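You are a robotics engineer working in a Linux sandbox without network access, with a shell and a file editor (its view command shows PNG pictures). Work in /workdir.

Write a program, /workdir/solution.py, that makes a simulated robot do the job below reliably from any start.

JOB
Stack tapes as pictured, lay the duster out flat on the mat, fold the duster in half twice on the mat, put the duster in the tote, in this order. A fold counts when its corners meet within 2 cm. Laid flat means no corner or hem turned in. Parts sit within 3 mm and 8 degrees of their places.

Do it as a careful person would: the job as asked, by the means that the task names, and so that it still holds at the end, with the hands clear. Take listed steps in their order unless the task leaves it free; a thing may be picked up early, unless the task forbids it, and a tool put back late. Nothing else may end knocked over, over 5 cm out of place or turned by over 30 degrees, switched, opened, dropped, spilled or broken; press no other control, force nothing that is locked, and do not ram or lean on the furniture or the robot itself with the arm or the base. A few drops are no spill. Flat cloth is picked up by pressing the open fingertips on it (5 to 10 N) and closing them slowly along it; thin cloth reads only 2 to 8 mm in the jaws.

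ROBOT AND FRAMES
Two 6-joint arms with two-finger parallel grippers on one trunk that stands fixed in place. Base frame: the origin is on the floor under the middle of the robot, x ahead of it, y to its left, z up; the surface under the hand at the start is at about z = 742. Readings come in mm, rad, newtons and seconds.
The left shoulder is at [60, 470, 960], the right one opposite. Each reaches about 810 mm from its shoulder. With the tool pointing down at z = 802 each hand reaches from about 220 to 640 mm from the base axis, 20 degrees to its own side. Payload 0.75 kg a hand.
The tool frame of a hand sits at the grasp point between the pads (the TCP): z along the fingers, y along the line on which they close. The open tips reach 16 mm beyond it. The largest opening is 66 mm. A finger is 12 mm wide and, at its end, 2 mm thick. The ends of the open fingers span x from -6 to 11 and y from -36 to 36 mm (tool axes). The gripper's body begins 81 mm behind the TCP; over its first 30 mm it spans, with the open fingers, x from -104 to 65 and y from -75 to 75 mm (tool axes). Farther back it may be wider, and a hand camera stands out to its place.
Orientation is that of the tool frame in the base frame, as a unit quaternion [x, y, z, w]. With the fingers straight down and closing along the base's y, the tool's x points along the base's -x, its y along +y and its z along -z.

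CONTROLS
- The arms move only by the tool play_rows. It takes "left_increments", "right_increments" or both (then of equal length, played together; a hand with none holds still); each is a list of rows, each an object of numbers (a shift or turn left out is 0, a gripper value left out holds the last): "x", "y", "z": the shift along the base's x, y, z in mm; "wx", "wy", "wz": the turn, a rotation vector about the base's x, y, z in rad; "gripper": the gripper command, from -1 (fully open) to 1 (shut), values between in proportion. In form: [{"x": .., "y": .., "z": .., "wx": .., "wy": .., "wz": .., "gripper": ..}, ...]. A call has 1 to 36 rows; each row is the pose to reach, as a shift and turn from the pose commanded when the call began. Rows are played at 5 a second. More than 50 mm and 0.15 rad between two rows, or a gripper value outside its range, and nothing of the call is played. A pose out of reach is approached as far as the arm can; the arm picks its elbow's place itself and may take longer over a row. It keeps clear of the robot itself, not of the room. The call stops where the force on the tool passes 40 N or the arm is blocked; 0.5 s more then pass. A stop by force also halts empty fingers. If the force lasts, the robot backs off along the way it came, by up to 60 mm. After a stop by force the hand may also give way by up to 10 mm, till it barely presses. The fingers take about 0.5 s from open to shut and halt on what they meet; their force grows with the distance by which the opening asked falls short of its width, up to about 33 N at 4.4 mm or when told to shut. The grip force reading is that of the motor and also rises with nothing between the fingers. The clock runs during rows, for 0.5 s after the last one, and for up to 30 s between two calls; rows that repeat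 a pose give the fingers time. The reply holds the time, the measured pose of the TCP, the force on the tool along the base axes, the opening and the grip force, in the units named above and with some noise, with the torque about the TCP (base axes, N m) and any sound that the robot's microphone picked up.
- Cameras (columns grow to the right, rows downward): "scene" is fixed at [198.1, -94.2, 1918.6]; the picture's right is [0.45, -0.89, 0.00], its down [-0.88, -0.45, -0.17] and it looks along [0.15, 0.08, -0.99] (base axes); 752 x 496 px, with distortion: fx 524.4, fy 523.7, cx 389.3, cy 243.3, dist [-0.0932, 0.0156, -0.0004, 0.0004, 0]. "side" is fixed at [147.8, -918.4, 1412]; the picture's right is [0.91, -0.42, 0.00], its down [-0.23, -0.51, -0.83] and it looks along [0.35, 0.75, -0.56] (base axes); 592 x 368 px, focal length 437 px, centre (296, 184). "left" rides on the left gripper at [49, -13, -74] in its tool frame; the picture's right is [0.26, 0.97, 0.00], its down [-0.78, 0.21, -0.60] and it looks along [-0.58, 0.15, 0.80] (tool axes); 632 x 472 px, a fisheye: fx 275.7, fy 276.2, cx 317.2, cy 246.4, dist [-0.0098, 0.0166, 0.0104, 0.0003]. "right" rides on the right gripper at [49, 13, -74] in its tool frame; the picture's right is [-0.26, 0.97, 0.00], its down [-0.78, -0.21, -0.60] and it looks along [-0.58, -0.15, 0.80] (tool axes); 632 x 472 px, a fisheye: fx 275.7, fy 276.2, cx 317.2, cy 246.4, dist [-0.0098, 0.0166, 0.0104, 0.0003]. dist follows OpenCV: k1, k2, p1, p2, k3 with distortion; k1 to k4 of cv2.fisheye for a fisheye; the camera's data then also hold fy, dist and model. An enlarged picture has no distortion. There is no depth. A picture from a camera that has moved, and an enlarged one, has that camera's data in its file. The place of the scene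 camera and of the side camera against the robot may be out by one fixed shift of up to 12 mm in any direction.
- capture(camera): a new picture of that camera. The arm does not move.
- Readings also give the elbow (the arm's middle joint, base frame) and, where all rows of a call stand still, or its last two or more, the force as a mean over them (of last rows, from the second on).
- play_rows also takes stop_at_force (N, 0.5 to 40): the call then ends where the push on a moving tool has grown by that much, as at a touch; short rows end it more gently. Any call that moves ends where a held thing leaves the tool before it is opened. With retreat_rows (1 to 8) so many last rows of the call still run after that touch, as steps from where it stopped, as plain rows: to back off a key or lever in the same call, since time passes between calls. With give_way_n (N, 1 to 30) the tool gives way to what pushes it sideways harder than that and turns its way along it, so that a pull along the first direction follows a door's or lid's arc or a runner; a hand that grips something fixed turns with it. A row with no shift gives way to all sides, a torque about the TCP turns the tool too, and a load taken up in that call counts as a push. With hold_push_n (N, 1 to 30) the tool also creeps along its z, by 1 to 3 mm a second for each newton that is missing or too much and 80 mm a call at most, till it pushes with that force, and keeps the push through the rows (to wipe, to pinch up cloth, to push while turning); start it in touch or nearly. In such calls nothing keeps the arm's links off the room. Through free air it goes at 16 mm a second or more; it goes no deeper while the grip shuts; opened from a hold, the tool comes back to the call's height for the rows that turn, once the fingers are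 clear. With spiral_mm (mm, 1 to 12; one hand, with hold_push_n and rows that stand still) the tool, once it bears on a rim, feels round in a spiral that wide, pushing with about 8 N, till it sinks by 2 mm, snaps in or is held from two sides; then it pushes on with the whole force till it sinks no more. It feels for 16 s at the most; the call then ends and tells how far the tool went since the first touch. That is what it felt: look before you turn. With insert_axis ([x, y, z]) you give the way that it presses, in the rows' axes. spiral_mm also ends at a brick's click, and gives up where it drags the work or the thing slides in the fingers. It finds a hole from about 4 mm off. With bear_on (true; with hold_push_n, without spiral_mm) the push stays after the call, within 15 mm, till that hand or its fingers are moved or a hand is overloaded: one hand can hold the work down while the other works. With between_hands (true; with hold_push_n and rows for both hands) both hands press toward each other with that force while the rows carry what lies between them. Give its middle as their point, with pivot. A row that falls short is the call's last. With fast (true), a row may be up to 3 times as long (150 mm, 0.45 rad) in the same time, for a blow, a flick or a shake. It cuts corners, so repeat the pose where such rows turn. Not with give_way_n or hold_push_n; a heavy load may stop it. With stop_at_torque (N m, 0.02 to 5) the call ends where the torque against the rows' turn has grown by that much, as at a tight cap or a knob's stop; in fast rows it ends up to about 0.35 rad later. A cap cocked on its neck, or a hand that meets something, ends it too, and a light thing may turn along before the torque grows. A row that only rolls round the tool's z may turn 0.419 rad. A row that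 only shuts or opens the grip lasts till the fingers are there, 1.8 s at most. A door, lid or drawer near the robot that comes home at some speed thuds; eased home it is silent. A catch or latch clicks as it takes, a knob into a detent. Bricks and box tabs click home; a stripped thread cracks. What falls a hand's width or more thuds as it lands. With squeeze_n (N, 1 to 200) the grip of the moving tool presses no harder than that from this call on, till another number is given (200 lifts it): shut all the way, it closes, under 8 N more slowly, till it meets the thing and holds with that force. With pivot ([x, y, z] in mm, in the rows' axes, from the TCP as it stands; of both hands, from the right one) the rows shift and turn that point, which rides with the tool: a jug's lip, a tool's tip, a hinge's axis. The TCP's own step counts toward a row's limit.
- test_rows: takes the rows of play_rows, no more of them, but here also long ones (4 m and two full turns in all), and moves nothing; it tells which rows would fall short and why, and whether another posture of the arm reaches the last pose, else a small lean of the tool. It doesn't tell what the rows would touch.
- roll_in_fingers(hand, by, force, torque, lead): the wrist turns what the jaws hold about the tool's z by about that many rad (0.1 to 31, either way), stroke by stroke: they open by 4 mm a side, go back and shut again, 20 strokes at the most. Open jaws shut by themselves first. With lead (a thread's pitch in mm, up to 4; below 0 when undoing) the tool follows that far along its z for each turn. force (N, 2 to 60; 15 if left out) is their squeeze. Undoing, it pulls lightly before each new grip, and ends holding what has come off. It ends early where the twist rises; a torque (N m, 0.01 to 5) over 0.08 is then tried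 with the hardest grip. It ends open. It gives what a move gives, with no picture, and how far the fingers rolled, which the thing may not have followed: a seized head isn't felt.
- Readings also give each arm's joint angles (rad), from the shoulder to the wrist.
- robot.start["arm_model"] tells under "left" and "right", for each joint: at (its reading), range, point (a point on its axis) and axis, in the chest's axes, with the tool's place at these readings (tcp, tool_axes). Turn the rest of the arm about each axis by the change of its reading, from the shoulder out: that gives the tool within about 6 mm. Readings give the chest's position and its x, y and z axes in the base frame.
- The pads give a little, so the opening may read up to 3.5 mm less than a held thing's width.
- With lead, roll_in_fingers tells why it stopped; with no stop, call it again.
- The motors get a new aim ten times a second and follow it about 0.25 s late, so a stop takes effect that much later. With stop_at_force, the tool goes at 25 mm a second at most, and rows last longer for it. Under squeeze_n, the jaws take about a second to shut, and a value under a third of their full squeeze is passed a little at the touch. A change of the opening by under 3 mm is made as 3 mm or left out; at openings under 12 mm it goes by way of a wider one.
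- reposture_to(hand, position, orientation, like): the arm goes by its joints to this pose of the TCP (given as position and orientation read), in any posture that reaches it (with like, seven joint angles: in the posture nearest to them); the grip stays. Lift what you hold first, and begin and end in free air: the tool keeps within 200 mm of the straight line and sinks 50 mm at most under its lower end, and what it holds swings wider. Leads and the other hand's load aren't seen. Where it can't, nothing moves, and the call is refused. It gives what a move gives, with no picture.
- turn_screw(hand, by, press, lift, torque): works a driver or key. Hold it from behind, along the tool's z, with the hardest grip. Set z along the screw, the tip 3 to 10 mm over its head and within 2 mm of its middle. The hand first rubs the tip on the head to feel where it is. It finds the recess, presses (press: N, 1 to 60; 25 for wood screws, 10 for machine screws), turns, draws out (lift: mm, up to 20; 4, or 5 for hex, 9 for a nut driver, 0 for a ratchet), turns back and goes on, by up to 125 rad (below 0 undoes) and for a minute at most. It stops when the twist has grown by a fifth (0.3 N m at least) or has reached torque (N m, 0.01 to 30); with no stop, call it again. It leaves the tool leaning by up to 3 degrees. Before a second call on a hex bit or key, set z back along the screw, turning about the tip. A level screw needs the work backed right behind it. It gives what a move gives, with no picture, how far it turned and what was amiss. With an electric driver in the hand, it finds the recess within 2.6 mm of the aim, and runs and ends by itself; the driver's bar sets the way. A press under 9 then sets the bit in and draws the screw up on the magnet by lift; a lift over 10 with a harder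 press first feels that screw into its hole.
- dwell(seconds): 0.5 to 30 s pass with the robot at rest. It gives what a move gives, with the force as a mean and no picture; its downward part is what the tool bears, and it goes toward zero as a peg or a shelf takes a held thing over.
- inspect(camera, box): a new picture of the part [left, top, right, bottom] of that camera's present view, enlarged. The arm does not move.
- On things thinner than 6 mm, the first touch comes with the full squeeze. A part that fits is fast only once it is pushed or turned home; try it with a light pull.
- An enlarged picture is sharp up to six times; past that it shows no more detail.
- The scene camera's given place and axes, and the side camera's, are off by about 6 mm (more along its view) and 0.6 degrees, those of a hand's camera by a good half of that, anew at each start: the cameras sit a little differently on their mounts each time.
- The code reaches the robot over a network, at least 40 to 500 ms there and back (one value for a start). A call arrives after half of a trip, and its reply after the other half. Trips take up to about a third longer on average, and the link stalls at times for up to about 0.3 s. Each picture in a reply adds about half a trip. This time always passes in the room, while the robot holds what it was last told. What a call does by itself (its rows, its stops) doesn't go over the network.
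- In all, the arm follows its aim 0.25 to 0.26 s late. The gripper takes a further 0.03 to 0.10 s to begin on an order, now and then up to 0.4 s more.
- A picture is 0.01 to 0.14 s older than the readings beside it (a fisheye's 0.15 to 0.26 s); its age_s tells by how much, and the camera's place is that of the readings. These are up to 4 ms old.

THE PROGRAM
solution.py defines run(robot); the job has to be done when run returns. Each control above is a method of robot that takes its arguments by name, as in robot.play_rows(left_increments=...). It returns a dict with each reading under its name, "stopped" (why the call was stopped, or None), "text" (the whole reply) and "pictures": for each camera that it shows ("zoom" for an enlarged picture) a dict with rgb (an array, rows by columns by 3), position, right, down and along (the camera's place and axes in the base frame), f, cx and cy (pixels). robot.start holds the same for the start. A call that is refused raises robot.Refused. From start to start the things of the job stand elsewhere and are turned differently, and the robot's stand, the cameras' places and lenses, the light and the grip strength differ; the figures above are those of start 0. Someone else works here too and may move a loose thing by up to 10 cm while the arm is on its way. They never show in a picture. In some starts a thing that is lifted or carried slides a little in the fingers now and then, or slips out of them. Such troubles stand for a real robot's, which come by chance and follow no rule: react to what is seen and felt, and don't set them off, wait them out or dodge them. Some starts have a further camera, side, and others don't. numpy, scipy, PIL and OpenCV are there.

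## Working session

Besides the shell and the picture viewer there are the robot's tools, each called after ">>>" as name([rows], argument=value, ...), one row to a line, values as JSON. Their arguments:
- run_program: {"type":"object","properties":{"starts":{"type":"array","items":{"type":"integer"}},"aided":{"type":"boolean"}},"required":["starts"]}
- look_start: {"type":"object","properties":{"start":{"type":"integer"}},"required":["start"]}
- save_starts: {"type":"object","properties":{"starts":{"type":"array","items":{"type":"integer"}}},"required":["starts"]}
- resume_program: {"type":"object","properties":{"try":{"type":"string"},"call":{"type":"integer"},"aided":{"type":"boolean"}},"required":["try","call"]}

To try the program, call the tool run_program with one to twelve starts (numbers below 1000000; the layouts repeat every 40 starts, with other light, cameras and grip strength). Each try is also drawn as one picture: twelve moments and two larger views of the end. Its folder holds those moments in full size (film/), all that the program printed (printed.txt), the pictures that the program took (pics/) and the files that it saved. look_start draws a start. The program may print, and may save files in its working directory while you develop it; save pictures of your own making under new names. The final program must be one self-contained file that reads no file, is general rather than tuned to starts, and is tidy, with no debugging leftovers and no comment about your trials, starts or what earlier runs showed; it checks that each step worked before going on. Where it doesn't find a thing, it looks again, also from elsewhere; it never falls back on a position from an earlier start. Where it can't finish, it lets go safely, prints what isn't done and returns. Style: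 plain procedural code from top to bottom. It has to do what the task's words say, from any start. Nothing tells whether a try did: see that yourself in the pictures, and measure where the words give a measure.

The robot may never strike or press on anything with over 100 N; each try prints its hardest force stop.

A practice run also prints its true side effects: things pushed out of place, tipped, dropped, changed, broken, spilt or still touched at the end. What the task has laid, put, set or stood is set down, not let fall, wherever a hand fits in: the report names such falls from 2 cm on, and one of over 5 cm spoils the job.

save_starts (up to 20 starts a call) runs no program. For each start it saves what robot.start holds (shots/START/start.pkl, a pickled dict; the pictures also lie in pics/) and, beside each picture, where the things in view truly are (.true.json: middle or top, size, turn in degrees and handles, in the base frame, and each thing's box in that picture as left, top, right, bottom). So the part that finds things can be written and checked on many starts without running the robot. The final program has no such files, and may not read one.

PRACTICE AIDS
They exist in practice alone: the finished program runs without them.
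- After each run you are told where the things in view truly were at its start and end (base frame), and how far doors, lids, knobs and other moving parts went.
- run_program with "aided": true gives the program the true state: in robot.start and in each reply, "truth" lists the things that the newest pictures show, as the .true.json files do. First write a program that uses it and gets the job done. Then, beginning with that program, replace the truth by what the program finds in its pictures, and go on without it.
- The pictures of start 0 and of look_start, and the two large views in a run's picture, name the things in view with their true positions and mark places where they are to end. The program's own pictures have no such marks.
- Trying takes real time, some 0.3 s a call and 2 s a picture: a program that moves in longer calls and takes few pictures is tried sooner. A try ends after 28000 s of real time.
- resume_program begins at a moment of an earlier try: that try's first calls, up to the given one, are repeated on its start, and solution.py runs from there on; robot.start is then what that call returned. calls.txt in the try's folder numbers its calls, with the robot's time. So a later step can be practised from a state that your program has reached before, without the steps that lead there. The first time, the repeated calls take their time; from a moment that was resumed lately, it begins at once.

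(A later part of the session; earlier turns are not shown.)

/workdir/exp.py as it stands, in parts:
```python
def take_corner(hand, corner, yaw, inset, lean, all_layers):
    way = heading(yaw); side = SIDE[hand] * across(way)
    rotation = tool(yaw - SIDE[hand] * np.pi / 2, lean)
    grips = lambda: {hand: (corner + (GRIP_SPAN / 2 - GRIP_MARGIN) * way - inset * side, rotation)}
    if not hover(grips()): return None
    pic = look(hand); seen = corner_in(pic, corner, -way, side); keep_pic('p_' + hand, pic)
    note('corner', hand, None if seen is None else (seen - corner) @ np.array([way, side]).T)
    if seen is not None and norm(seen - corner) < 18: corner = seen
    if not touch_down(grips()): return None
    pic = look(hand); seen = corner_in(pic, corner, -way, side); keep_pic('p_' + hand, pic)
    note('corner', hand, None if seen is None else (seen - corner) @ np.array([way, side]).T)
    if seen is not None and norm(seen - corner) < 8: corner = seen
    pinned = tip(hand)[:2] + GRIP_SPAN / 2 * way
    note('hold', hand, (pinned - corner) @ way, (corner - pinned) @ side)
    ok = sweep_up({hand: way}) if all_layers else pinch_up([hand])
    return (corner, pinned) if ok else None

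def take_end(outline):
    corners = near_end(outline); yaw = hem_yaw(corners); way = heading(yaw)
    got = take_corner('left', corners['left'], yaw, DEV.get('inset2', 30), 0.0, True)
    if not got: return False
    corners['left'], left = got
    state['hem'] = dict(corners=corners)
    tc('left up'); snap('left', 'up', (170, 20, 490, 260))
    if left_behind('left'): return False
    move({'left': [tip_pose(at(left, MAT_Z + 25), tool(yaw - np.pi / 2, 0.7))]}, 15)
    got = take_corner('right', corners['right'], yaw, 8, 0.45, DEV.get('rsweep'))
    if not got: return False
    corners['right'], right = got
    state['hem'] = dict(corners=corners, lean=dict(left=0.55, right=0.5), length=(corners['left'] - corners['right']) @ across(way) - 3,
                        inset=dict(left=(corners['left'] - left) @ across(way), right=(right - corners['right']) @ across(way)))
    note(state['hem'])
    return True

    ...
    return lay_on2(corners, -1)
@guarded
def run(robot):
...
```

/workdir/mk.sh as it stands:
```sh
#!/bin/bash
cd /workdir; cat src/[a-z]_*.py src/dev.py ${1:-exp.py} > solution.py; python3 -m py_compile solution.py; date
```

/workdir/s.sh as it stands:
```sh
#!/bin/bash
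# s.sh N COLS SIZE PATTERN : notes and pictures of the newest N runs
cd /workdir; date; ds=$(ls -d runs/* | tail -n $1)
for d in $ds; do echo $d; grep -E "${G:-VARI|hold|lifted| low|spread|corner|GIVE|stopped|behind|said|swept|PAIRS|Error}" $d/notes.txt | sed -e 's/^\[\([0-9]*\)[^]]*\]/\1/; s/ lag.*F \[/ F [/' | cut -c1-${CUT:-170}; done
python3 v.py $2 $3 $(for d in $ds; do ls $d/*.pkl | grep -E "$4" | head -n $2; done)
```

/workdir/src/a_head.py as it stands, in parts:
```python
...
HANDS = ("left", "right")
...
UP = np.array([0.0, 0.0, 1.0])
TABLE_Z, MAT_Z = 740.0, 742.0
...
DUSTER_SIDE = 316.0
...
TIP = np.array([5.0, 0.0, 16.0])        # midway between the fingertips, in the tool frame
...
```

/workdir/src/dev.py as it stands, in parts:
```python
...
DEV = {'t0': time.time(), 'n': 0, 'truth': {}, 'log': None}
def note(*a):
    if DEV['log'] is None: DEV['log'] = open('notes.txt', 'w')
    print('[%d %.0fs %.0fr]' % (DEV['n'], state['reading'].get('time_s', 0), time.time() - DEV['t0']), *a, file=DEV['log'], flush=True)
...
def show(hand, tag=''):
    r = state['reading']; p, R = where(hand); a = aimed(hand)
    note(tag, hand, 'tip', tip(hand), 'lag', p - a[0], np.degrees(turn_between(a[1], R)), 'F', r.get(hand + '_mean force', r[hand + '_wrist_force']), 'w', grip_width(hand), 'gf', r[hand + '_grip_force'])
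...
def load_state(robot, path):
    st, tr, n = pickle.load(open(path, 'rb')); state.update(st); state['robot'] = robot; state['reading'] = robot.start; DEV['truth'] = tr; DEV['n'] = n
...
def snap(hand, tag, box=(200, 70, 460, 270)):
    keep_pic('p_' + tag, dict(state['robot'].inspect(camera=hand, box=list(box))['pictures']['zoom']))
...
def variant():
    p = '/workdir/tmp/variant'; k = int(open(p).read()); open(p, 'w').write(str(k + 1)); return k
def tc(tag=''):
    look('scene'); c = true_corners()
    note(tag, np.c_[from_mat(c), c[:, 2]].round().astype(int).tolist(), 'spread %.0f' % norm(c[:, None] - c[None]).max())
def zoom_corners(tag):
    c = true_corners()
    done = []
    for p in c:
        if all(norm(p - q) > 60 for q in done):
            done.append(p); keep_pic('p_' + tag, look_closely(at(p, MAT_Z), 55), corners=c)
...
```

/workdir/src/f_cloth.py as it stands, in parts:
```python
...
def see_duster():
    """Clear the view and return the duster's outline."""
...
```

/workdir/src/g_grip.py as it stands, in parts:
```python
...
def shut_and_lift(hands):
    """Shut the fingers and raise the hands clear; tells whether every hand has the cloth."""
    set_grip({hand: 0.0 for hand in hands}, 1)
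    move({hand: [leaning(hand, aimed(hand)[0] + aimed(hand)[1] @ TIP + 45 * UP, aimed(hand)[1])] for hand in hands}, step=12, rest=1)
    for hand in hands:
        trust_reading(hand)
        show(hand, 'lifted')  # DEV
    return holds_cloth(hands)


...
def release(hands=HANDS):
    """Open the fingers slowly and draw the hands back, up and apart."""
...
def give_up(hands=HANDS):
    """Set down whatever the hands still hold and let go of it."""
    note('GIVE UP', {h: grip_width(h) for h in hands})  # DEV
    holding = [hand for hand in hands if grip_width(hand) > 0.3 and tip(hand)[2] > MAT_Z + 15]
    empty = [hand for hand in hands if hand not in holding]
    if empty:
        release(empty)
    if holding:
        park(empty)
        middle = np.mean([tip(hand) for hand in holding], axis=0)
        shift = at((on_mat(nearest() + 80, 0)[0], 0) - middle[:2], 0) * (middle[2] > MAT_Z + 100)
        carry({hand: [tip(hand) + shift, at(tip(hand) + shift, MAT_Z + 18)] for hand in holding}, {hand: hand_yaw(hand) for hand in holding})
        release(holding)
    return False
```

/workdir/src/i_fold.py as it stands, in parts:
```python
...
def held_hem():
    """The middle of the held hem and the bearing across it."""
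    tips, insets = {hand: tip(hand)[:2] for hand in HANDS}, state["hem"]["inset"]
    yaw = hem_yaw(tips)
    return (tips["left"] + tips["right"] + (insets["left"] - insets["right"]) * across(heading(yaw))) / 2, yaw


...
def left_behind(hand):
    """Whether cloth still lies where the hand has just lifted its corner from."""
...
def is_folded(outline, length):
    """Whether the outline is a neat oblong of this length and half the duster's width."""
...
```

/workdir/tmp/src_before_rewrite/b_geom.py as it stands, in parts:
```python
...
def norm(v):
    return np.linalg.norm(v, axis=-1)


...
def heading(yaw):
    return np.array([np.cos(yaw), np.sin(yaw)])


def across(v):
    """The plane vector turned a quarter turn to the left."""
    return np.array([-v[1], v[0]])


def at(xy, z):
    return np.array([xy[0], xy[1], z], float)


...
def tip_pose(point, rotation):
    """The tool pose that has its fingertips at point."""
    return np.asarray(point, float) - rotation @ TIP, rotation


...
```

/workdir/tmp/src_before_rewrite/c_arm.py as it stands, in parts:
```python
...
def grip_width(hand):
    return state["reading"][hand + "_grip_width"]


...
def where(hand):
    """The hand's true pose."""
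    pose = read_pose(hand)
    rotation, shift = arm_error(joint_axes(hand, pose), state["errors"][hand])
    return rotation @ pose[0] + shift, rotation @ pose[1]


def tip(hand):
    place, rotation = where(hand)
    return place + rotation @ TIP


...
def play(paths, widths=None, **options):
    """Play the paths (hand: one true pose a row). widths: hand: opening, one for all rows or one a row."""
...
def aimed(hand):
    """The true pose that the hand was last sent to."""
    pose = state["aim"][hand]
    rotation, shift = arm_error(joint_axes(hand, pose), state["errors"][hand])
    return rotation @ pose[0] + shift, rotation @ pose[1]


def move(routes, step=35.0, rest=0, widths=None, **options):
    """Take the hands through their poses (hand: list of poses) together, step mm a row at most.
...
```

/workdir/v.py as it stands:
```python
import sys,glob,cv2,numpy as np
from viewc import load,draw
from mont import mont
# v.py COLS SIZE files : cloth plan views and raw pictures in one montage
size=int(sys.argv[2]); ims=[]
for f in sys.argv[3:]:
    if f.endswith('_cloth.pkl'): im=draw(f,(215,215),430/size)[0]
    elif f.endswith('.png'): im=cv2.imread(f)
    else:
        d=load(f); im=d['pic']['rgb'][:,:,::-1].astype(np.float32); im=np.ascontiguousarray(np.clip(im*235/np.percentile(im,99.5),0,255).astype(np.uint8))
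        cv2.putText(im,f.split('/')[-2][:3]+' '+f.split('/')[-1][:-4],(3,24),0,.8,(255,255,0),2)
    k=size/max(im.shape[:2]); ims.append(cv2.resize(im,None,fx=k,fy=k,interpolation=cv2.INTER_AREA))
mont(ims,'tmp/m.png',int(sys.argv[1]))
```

```bash
cd /workdir && ./s.sh 2 6 310 'p_up|p_top|p_low|cloth|p_f2'
```

```text
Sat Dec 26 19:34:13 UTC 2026
runs/054_start8
389 VARIANT 0
391 corner left [0.1 2.1]
399 corner left [ 1.1 -0.1]
399 hold left 28.02537934696958 32.07476548989015
405 swept {'left': ['4/-0.3', '5/-0.3', '20/-0.2', '21/-0.3', '23/-0.2', '28/-0.0']}
407 lifted left tip [313.    9.9 769.5] F [0.3, -1.0, -4.9] w 2.2 gf 33.0
408 left up [[-117, 166, 767], [-111, 158, 766], [177, 131, 743], [169, 138, 755]] spread 297
410 left behind left 0.19
413 corner right [ -1.9 -23.1]
422 corner right [ -1.9 -29.7]
422 hold right 28.80996216581444 11.728393339268463
425 lifted right tip [288.2 -99.8 779.2] F [2.9, 3.4, -4.8] w 0.0 gf 26.1
425 GIVE UP {'left': 2.2, 'right': 0.0}
435 F2 [[-141, 144, 743], [-132, 143, 743], [178, 131, 743], [165, 141, 755]] spread 319
runs/055_start8
389 VARIANT 1
391 corner left [0.1 1.9]
399 corner left [ 1.1 -0.1]
399 hold left 35.19838411381662 28.339711587770505
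405 swept {'left': ['4/-0.2', '8/0.1', '18/0.1', '23/0.1', '29/0.1', '33/-0.2']}
407 lifted left tip [320.9  15.1 772.1] F [0.5, 0.0, -4.7] w 3.7 gf 7.4
408 left up [[-124, 158, 783], [-106, 156, 767], [177, 131, 743], [174, 136, 755]] spread 305
410 left behind left 0.54
410 GIVE UP {'left': 3.7, 'right': 66.0}
417 F2 [[-44, 459, 743], [-43, 457, 741], [129, 195, 741], [130, 213, 753]] spread 316
```

View /workdir/tmp/m.png

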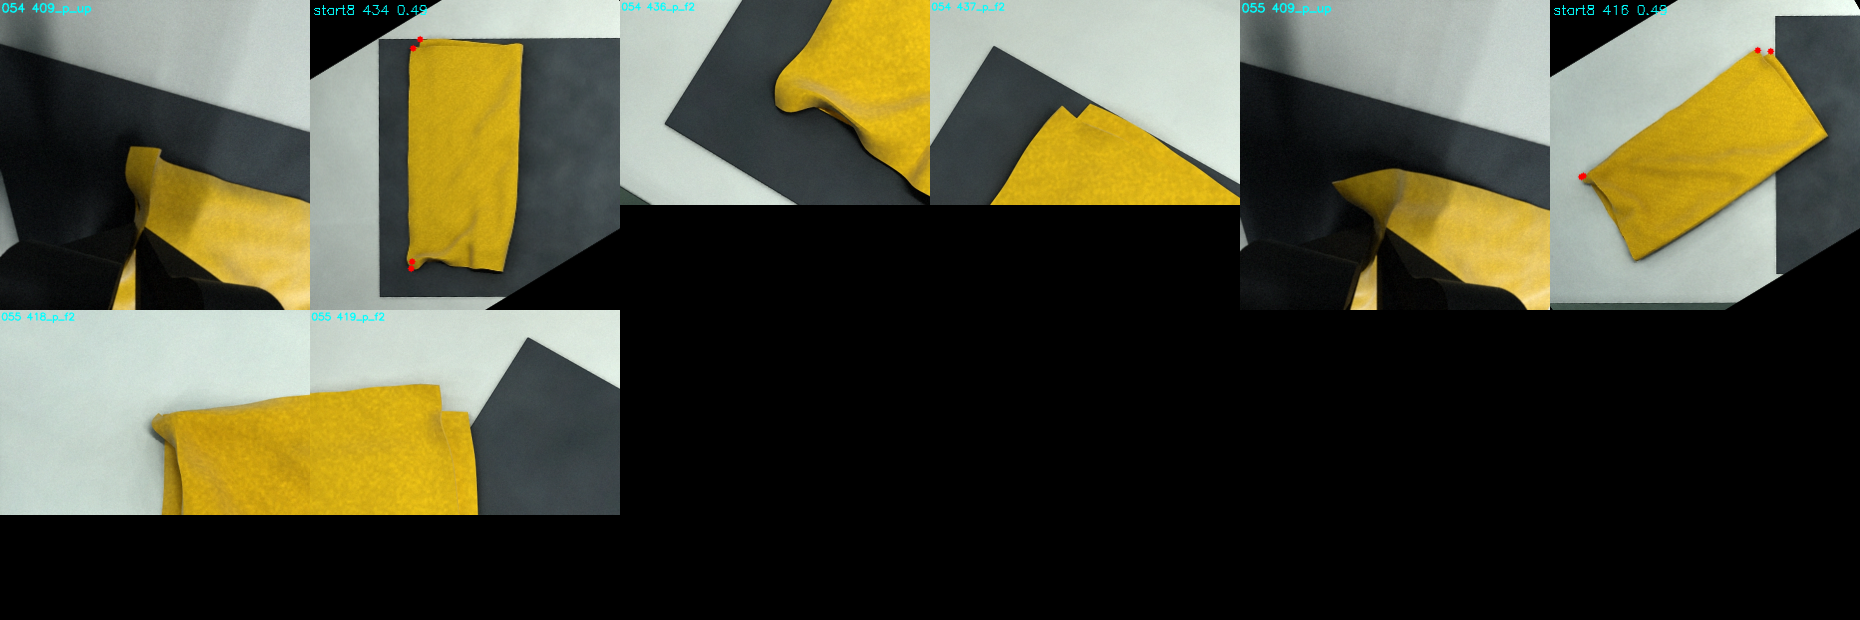

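```bash
cd /workdir && python3 - <<'EOF'
p='src/g_grip.py'; s=open(p).read()
s=s.replace("if grip_width(hand) > 0.3 and tip(hand)[2] > MAT_Z + 15]","if 0.3 < grip_width(hand) < 20 and tip(hand)[2] > MAT_Z + 15]")
s=s.replace("+ 45 * UP, aimed(hand)[1])]","+ DEV.get('lift', 45) * UP, aimed(hand)[1])]")
open(p,'w').write(s)
p='tmp/seq.py'; s=open(p).read()
s=s.replace("norm(seen - corner) < 18","norm(seen - corner) < 45").replace("    got = take_corner('left'","    DEV['lift'] = 25\n    got = take_corner('left'")
s=s.replace("    if left_behind('left'): return False\n","").replace("at(left, MAT_Z + 25)","at(left, MAT_Z + 14)")
s=s.replace("    got = take_corner('right'","    tc('leaned'); show('left', 'leaned')\n    got = take_corner('right'")
open(p,'w').write(s)
s=open('exp.py').read(); s=open('tmp/seq.py').read()+s[s.index('@guarded'):]; open('exp.py','w').write(s)
EOF
./mk.sh; echo 0 > tmp/variant
```

```text
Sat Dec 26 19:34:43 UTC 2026
```

>>> resume_program(try="051_start8", call=389, aided=true)

```text
start 8: the program ran to its end; ended at 944 s after 62 calls; force stops 0; side effects: none; picture: runs/056_start8/film.png
truly, at the start (base frame, mm): black tape roll middle [396.0, 115.0, 749.0], turned -11.0 degrees; red tape roll middle [309.0, 249.0, 749.0], turned 6.0 degrees; green tape roll middle [380.0, 397.0, 749.0], turned 81.0 degrees; yellow tape roll middle [308.0, 141.0, 749.0], turned -86.0 degrees; duster middle [532.0, 192.0, 757.0], its own corners [[586.0, 217.0, 741.0], [600.0, 140.0, 767.0], [443.0, 171.0, 742.0], [454.0, 286.0, 742.0]], 25% lying open; mat top [418.0, -118.0, 742.0], turned -90.0 degrees; tote top [463.0, -453.0, 744.0], turned -90.0 degrees; tote middle [418.0, -453.0, 782.0], turned -90.0 degrees
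truly, at the end (base frame, mm): black tape roll middle [301.0, -453.0, 753.0], turned -49.0 degrees; red tape roll middle [302.0, -452.0, 772.0], turned -76.0 degrees; green tape roll middle [303.0, -453.0, 791.0], turned -29.0 degrees; yellow tape roll middle [302.0, -454.0, 810.0], turned -158.0 degrees; duster middle [405.0, -65.0, 758.0], its own corners [[347.0, 12.0, 744.0], [332.0, -3.0, 750.0], [335.0, 5.0, 749.0], [394.0, -21.0, 743.0]], 19% lying open; mat top [418.0, -118.0, 742.0], turned -90.0 degrees; tote top [463.0, -453.0, 744.0], turned -90.0 degrees; tote middle [418.0, -453.0, 782.0], turned -90.0 degrees; wire hank middle [295.0, -931.0, 753.0], turned 90.0 degrees
```

>>> resume_program(try="051_start8", call=389, aided=true)

```text
start 8: the program ran to its end; ended at 943 s after 64 calls; force stops 0; side effects: none; picture: runs/057_start8/film.png
truly, at the start (base frame, mm): black tape roll middle [396.0, 115.0, 749.0], turned -11.0 degrees; red tape roll middle [309.0, 249.0, 749.0], turned 6.0 degrees; green tape roll middle [380.0, 397.0, 749.0], turned 81.0 degrees; yellow tape roll middle [308.0, 141.0, 749.0], turned -86.0 degrees; duster middle [532.0, 192.0, 757.0], its own corners [[586.0, 217.0, 741.0], [600.0, 140.0, 767.0], [443.0, 171.0, 742.0], [454.0, 286.0, 742.0]], 25% lying open; mat top [418.0, -118.0, 742.0], turned -90.0 degrees; tote top [463.0, -453.0, 744.0], turned -90.0 degrees; tote middle [418.0, -453.0, 782.0], turned -90.0 degrees
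truly, at the end (base frame, mm): black tape roll middle [301.0, -453.0, 753.0], turned -49.0 degrees; red tape roll middle [302.0, -452.0, 772.0], turned -76.0 degrees; green tape roll middle [303.0, -453.0, 791.0], turned -29.0 degrees; yellow tape roll middle [302.0, -454.0, 810.0], turned -158.0 degrees; duster middle [438.0, -48.0, 753.0], its own corners [[348.0, 14.0, 744.0], [366.0, 2.0, 745.0], [354.0, 7.0, 750.0], [373.0, 25.0, 743.0]], 24% lying open; mat top [418.0, -118.0, 742.0], turned -90.0 degrees; tote top [463.0, -453.0, 744.0], turned -90.0 degrees; tote middle [418.0, -453.0, 782.0], turned -90.0 degrees; wire hank middle [295.0, -931.0, 753.0], turned 90.0 degrees
```

```bash
cd /workdir && ./s.sh 2 6 310 'p_up|p_top|p_low|cloth|p_f2'
```

```text
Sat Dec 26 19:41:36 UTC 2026
runs/056_start8
389 VARIANT 0
391 corner left [0.1 2.1]
400 corner left [ 1.1 -0.1]
400 hold left 28.137175486846683 32.19937920186502
406 swept {'left': ['3/-0.2', '4/0.1', '21/0.0', '23/-0.1', '25/-0.3', '27/-0.2']}
408 lifted left tip [313.    9.3 756.3] F [4.7, -6.7, -3.8] w 3.7 gf 33.1
409 left up [[-129, 154, 765], [-125, 149, 751], [174, 134, 743], [167, 139, 756]] spread 304
412 leaned [[-127, 146, 762], [-124, 136, 751], [170, 135, 743], [164, 140, 756]] spread 298
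414 corner right [-10.5 -29.1]
425 corner right [3.9 0.5]
425 hold right 25.408035551447757 14.290335075664473
428 lifted right tip [282.3 -69.3 757.5] F [4.3, 5.1, -6.3] w 2.8 gf 7.1
428 {'corners': {'left': array([291.9,  38.2]), 'right': array([274.8, -79.7])}, 'lean': {'left': 0.55, 'right': 0.5}, 'length': np.float64(115.92940667099315), 'inset': 
429 held [[-128, 146, 761], [-125, 138, 750], [166, 130, 743], [160, 134, 755]] spread 295
431 top [[-152, 120, 1053], [-149, 107, 1048], [-161, 122, 784], [-106, 106, 791]] spread 269
434 turn [[50, 120, 869], [53, 105, 863], [-81, 122, 752], [-23, 96, 743]] spread 176
436 corner left [-17.   4.]
437 corner right [  4.9 -10. ]
438 mid [[4, 124, 793], [2, 110, 792], [-82, 121, 751], [-23, 96, 743]] spread 96
441 low [ 3.8 -1.   9.2] left tip [358.3 -25.4 766.2] F [-2.5, 7.9, -0.4] w 3.1 gf 32.9
442 low [ 2.9 -1.   4. ] right tip [369.2 -94.  761. ] F [4.6, -5.6, 5.2] w 2.8 gf 6.4
450 F2 [[-71, 130, 744], [-86, 115, 750], [-83, 123, 749], [-24, 97, 743]] spread 65
runs/057_start8
389 VARIANT 1
391 corner left [0.1 1.9]
399 corner left [1.1 0. ]
399 hold left 33.28311162922451 29.05689989799464
405 swept {'left': ['4/-0.3', '6/-0.6', '22/-0.3', '26/-0.1', '31/-0.2', '34/-0.0']}
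407 lifted left tip [314.8  13.  752.7] F [2.0, -4.6, -4.9] w 3.7 gf 5.2
408 left up [[-130, 159, 765], [-113, 156, 748], [177, 131, 743], [171, 137, 755]] spread 309
411 leaned [[-121, 147, 770], [-109, 134, 749], [178, 131, 743], [168, 139, 755]] spread 301
413 corner right [ -2.3 -26. ]
422 corner right [2.3 0.9]
422 hold right 34.253964460469085 14.283046528626123
428 swept {'right': ['1/-0.2', '13/-0.1', '15/-0.2', '20/-0.2', '29/-0.4', '37/-0.3']}
430 lifted right tip [316.1 -76.6 757.3] F [4.2, 5.1, -6.5] w 7.8 gf 19.0
430 {'corners': {'left': array([291.9,  38.2]), 'right': array([281.2, -83.8])}, 'lean': {'left': 0.55, 'right': 0.5}, 'length': np.float64(119.49114072919417), 'inset': 
431 held [[-121, 149, 770], [-110, 136, 749], [178, 131, 743], [168, 139, 755]] spread 301
433 top [[-155, 124, 1065], [-148, 106, 1050], [-168, 101, 781], [-150, 126, 795]] spread 285
436 turn [[47, 124, 882], [54, 105, 866], [-62, 121, 757], [-45, 140, 743]] spread 167
438 corner left [5.1 7.3]
439 corner right [39.5 -3.4]
440 mid [[-5, 126, 812], [5, 111, 794], [-62, 121, 757], [-45, 140, 743]] spread 81
443 low [-0.1 -1.9  8.2] left tip [381.5 -16.  765.2] F [1.1, 0.1, 2.9] w 3.7 gf 4.9
444 low [ 0.6 -0.2  0.1] right tip [401.5 -87.7 757.1] F [3.8, 2.4, 3.0] w 3.7 gf 5.4
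452 F2 [[-70, 132, 744], [-52, 120, 745], [-64, 125, 750], [-45, 143, 743]] spread 27
```

View /workdir/tmp/m.png

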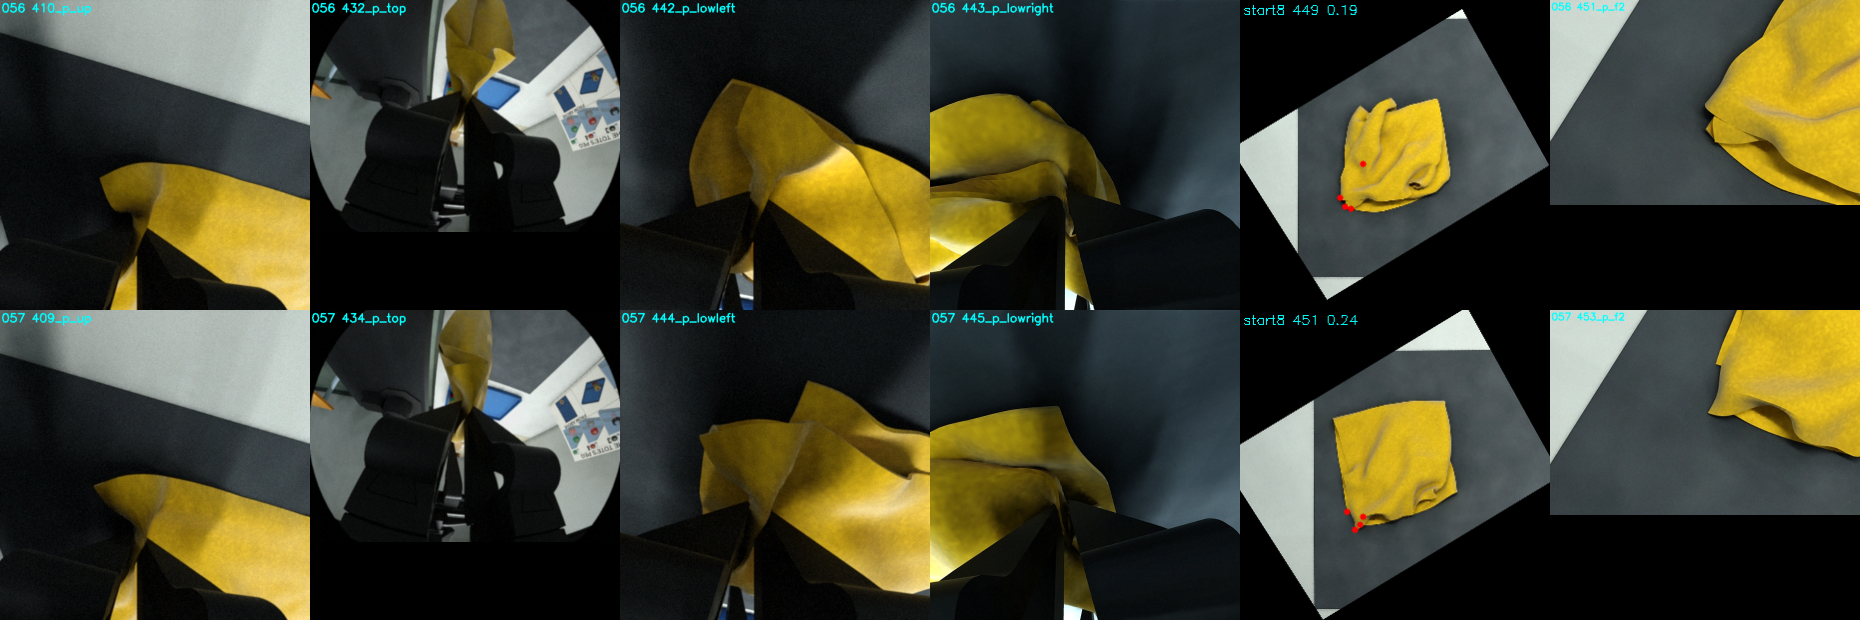

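```bash
cd /workdir && ls runs/052_start8/*low*.pkl; cat > exp.py <<'EOF'
def shifted(hand, by, z=None):
    place, rotation = aimed(hand); point = place + rotation @ TIP + at(by, 0)
    return tip_pose(point if z is None else at(point, MAT_Z + z), rotation)
def iron(hands, way, span=60, steps=5):
    play({h: [aimed(h)] * 5 for h in hands}, hold_push_n=4, insert_axis=[0, 0, -1])
    for h in hands: show(h, 'pressed')
    starts = {h: (tip(h), where(h)[1]) for h in hands}
    for share in np.arange(1, steps + 1) / steps:
        play({h: [tip_pose(at(starts[h][0][:2] + share * span / 2 * way, tip(h)[2]), starts[h][1])] * 3 for h in hands}, {h: share * span for h in hands}, hold_push_n=4, insert_axis=[0, 0, -1])
        for h in hands: note('iron', h, tip(h) - starts[h][0], grip_width(h))
    move({h: [shifted(h, (0, 0), 60)] for h in hands}, 15)
@guarded
def run(robot):
    load_state(robot, '/workdir/runs/052_start8/424_low.pkl')
    v = variant(); note('VARIANT', v)
    way = heading(held_hem()[1])
    if v == 0:
        play({h: [aimed(h)] * 3 for h in HANDS}, {h: [14, 20, 24] for h in HANDS})
        tc('opened')
        move({h: [shifted(h, (0, 0), 10), shifted(h, 45 * way, 10)] for h in HANDS}, 8, 1)
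        for h in HANDS: show(h, 'stroked')
        tc('stroked'); snap('left', 'a')
        move({h: [shifted(h, (0, 0), 60)] for h in HANDS}, 15)
    if v == 1:
        play({h: [aimed(h)] * 3 for h in HANDS}, {h: [14, 20, 24] for h in HANDS})
        move({h: [shifted(h, (0, 0), 60)] for h in HANDS}, 15)
        tc('released')
        side = dict(left=14 * across(way), right=0 * way)
        move({h: [shifted(h, side[h] - 38 * way, 60), shifted(h, side[h] - 38 * way, 14)] for h in HANDS}, 15, 1, widths={h: 0 for h in HANDS})
        snap('left', 'a')
        iron(HANDS, way, 64)
    tc('up'); snap('left', 'b')
    release()
    o = see_duster(); is_folded(o, DUSTER_SIDE / 2); tc('F2'); zoom_corners('f2')
EOF
./mk.sh; echo 0 > tmp/variant
```

```text
runs/052_start8/423_p_lowleft.pkl
runs/052_start8/424_low.pkl
runs/052_start8/424_p_lowright.pkl
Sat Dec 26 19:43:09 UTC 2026
```

>>> resume_program(try="052_start8", call=424, aided=true)

```text
start 8: the program ran to its end; ended at 915 s after 16 calls; force stops 0; side effects: none; picture: runs/058_start8/film.png
truly, at the start (base frame, mm): black tape roll middle [396.0, 115.0, 749.0], turned -11.0 degrees; red tape roll middle [309.0, 249.0, 749.0], turned 6.0 degrees; green tape roll middle [380.0, 397.0, 749.0], turned 81.0 degrees; yellow tape roll middle [308.0, 141.0, 749.0], turned -86.0 degrees; duster middle [532.0, 192.0, 757.0], its own corners [[586.0, 217.0, 741.0], [600.0, 140.0, 767.0], [443.0, 171.0, 742.0], [454.0, 286.0, 742.0]], 25% lying open; mat top [418.0, -118.0, 742.0], turned -90.0 degrees; tote top [463.0, -453.0, 744.0], turned -90.0 degrees; tote middle [418.0, -453.0, 782.0], turned -90.0 degrees
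truly, at the end (base frame, mm): black tape roll middle [301.0, -453.0, 753.0], turned -49.0 degrees; red tape roll middle [302.0, -452.0, 772.0], turned -76.0 degrees; green tape roll middle [303.0, -453.0, 791.0], turned -29.0 degrees; yellow tape roll middle [302.0, -454.0, 810.0], turned -158.0 degrees; duster middle [421.0, -34.0, 748.0], its own corners [[496.0, 33.0, 765.0], [500.0, 23.0, 766.0], [476.0, 33.0, 743.0], [475.0, 38.0, 752.0]], 27% lying open; mat top [418.0, -118.0, 742.0], turned -90.0 degrees; tote top [463.0, -453.0, 744.0], turned -90.0 degrees; tote middle [418.0, -453.0, 782.0], turned -90.0 degrees; wire hank middle [295.0, -931.0, 753.0], turned 90.0 degrees
```

>>> resume_program(try="052_start8", call=424, aided=true)

```text
start 8: the program ran to its end; ended at 928 s after 22 calls; force stops 0; side effects: none; picture: runs/059_start8/film.png
truly, at the start (base frame, mm): black tape roll middle [396.0, 115.0, 749.0], turned -11.0 degrees; red tape roll middle [309.0, 249.0, 749.0], turned 6.0 degrees; green tape roll middle [380.0, 397.0, 749.0], turned 81.0 degrees; yellow tape roll middle [308.0, 141.0, 749.0], turned -86.0 degrees; duster middle [532.0, 192.0, 757.0], its own corners [[586.0, 217.0, 741.0], [600.0, 140.0, 767.0], [443.0, 171.0, 742.0], [454.0, 286.0, 742.0]], 25% lying open; mat top [418.0, -118.0, 742.0], turned -90.0 degrees; tote top [463.0, -453.0, 744.0], turned -90.0 degrees; tote middle [418.0, -453.0, 782.0], turned -90.0 degrees
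truly, at the end (base frame, mm): black tape roll middle [301.0, -453.0, 753.0], turned -49.0 degrees; red tape roll middle [302.0, -452.0, 772.0], turned -76.0 degrees; green tape roll middle [303.0, -453.0, 791.0], turned -29.0 degrees; yellow tape roll middle [302.0, -454.0, 810.0], turned -158.0 degrees; duster middle [418.0, -33.0, 748.0], its own corners [[499.0, 46.0, 754.0], [503.0, 38.0, 754.0], [476.0, 34.0, 743.0], [473.0, 42.0, 749.0]], 27% lying open; mat top [418.0, -118.0, 742.0], turned -90.0 degrees; tote top [463.0, -453.0, 744.0], turned -90.0 degrees; tote middle [418.0, -453.0, 782.0], turned -90.0 degrees; wire hank middle [295.0, -931.0, 753.0], turned 90.0 degrees
```

```bash
cd /workdir && G='VARI|spread|iron|pressed|stroked|said|stopp|Err' ./s.sh 2 4 400 'p_a|p_b|cloth|p_f2'
```

```text
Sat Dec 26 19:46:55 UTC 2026
runs/058_start8
424 VARIANT 0
426 opened [[43, 152, 771], [48, 142, 769], [58, 151, 743], [53, 157, 751]] spread 32
427 stroked left tip [513.    9.1 750.2] F [-10.5, 7.8, 4.3] w 23.6 gf 0.3
427 stroked right tip [ 512.  -105.9  749. ] F [-9.0, -5.2, 3.1] w 23.9 gf 0.1
428 stroked [[81, 148, 763], [81, 135, 761], [58, 151, 743], [58, 157, 751]] spread 33
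431 up [[78, 151, 765], [82, 141, 766], [58, 151, 743], [57, 156, 752]] spread 35
439 F2 [[78, 151, 765], [82, 141, 766], [58, 151, 743], [57, 156, 752]] spread 35
runs/059_start8
424 VARIANT 1
427 released [[55, 151, 776], [53, 144, 773], [58, 152, 743], [52, 158, 751]] spread 33
430 pressed left tip [435.9  24.9 751.1] F [-2.26, 2.74, 6.46] w 0.0 gf 26.1
430 pressed right tip [ 434.2 -105.5  747.5] F [-0.51, -1.02, 5.16] w 0.0 gf 25.9
431 iron left [ 3.4 -2.2  0.1] 12.4
431 iron right [ 3.5 -0.1  0. ] 13.0
432 iron left [ 7.2 -3.8  0.5] 25.1
432 iron right [10.2  1.  -0.1] 25.1
433 iron left [16.3 -2.8  0.7] 38.1
433 iron right [16.4  2.6  0.2] 38.4
434 iron left [26.1  0.5  0.3] 51.5
434 iron right [24.8  2.6  0.3] 51.1
435 iron left [34.   1.4  0.6] 62.0
435 iron right [33.5 -0.7  0.3] 64.5
437 up [[81, 164, 754], [85, 156, 754], [58, 152, 743], [55, 160, 749]] spread 31
445 F2 [[81, 164, 754], [85, 156, 754], [58, 152, 743], [55, 160, 749]] spread 31
```

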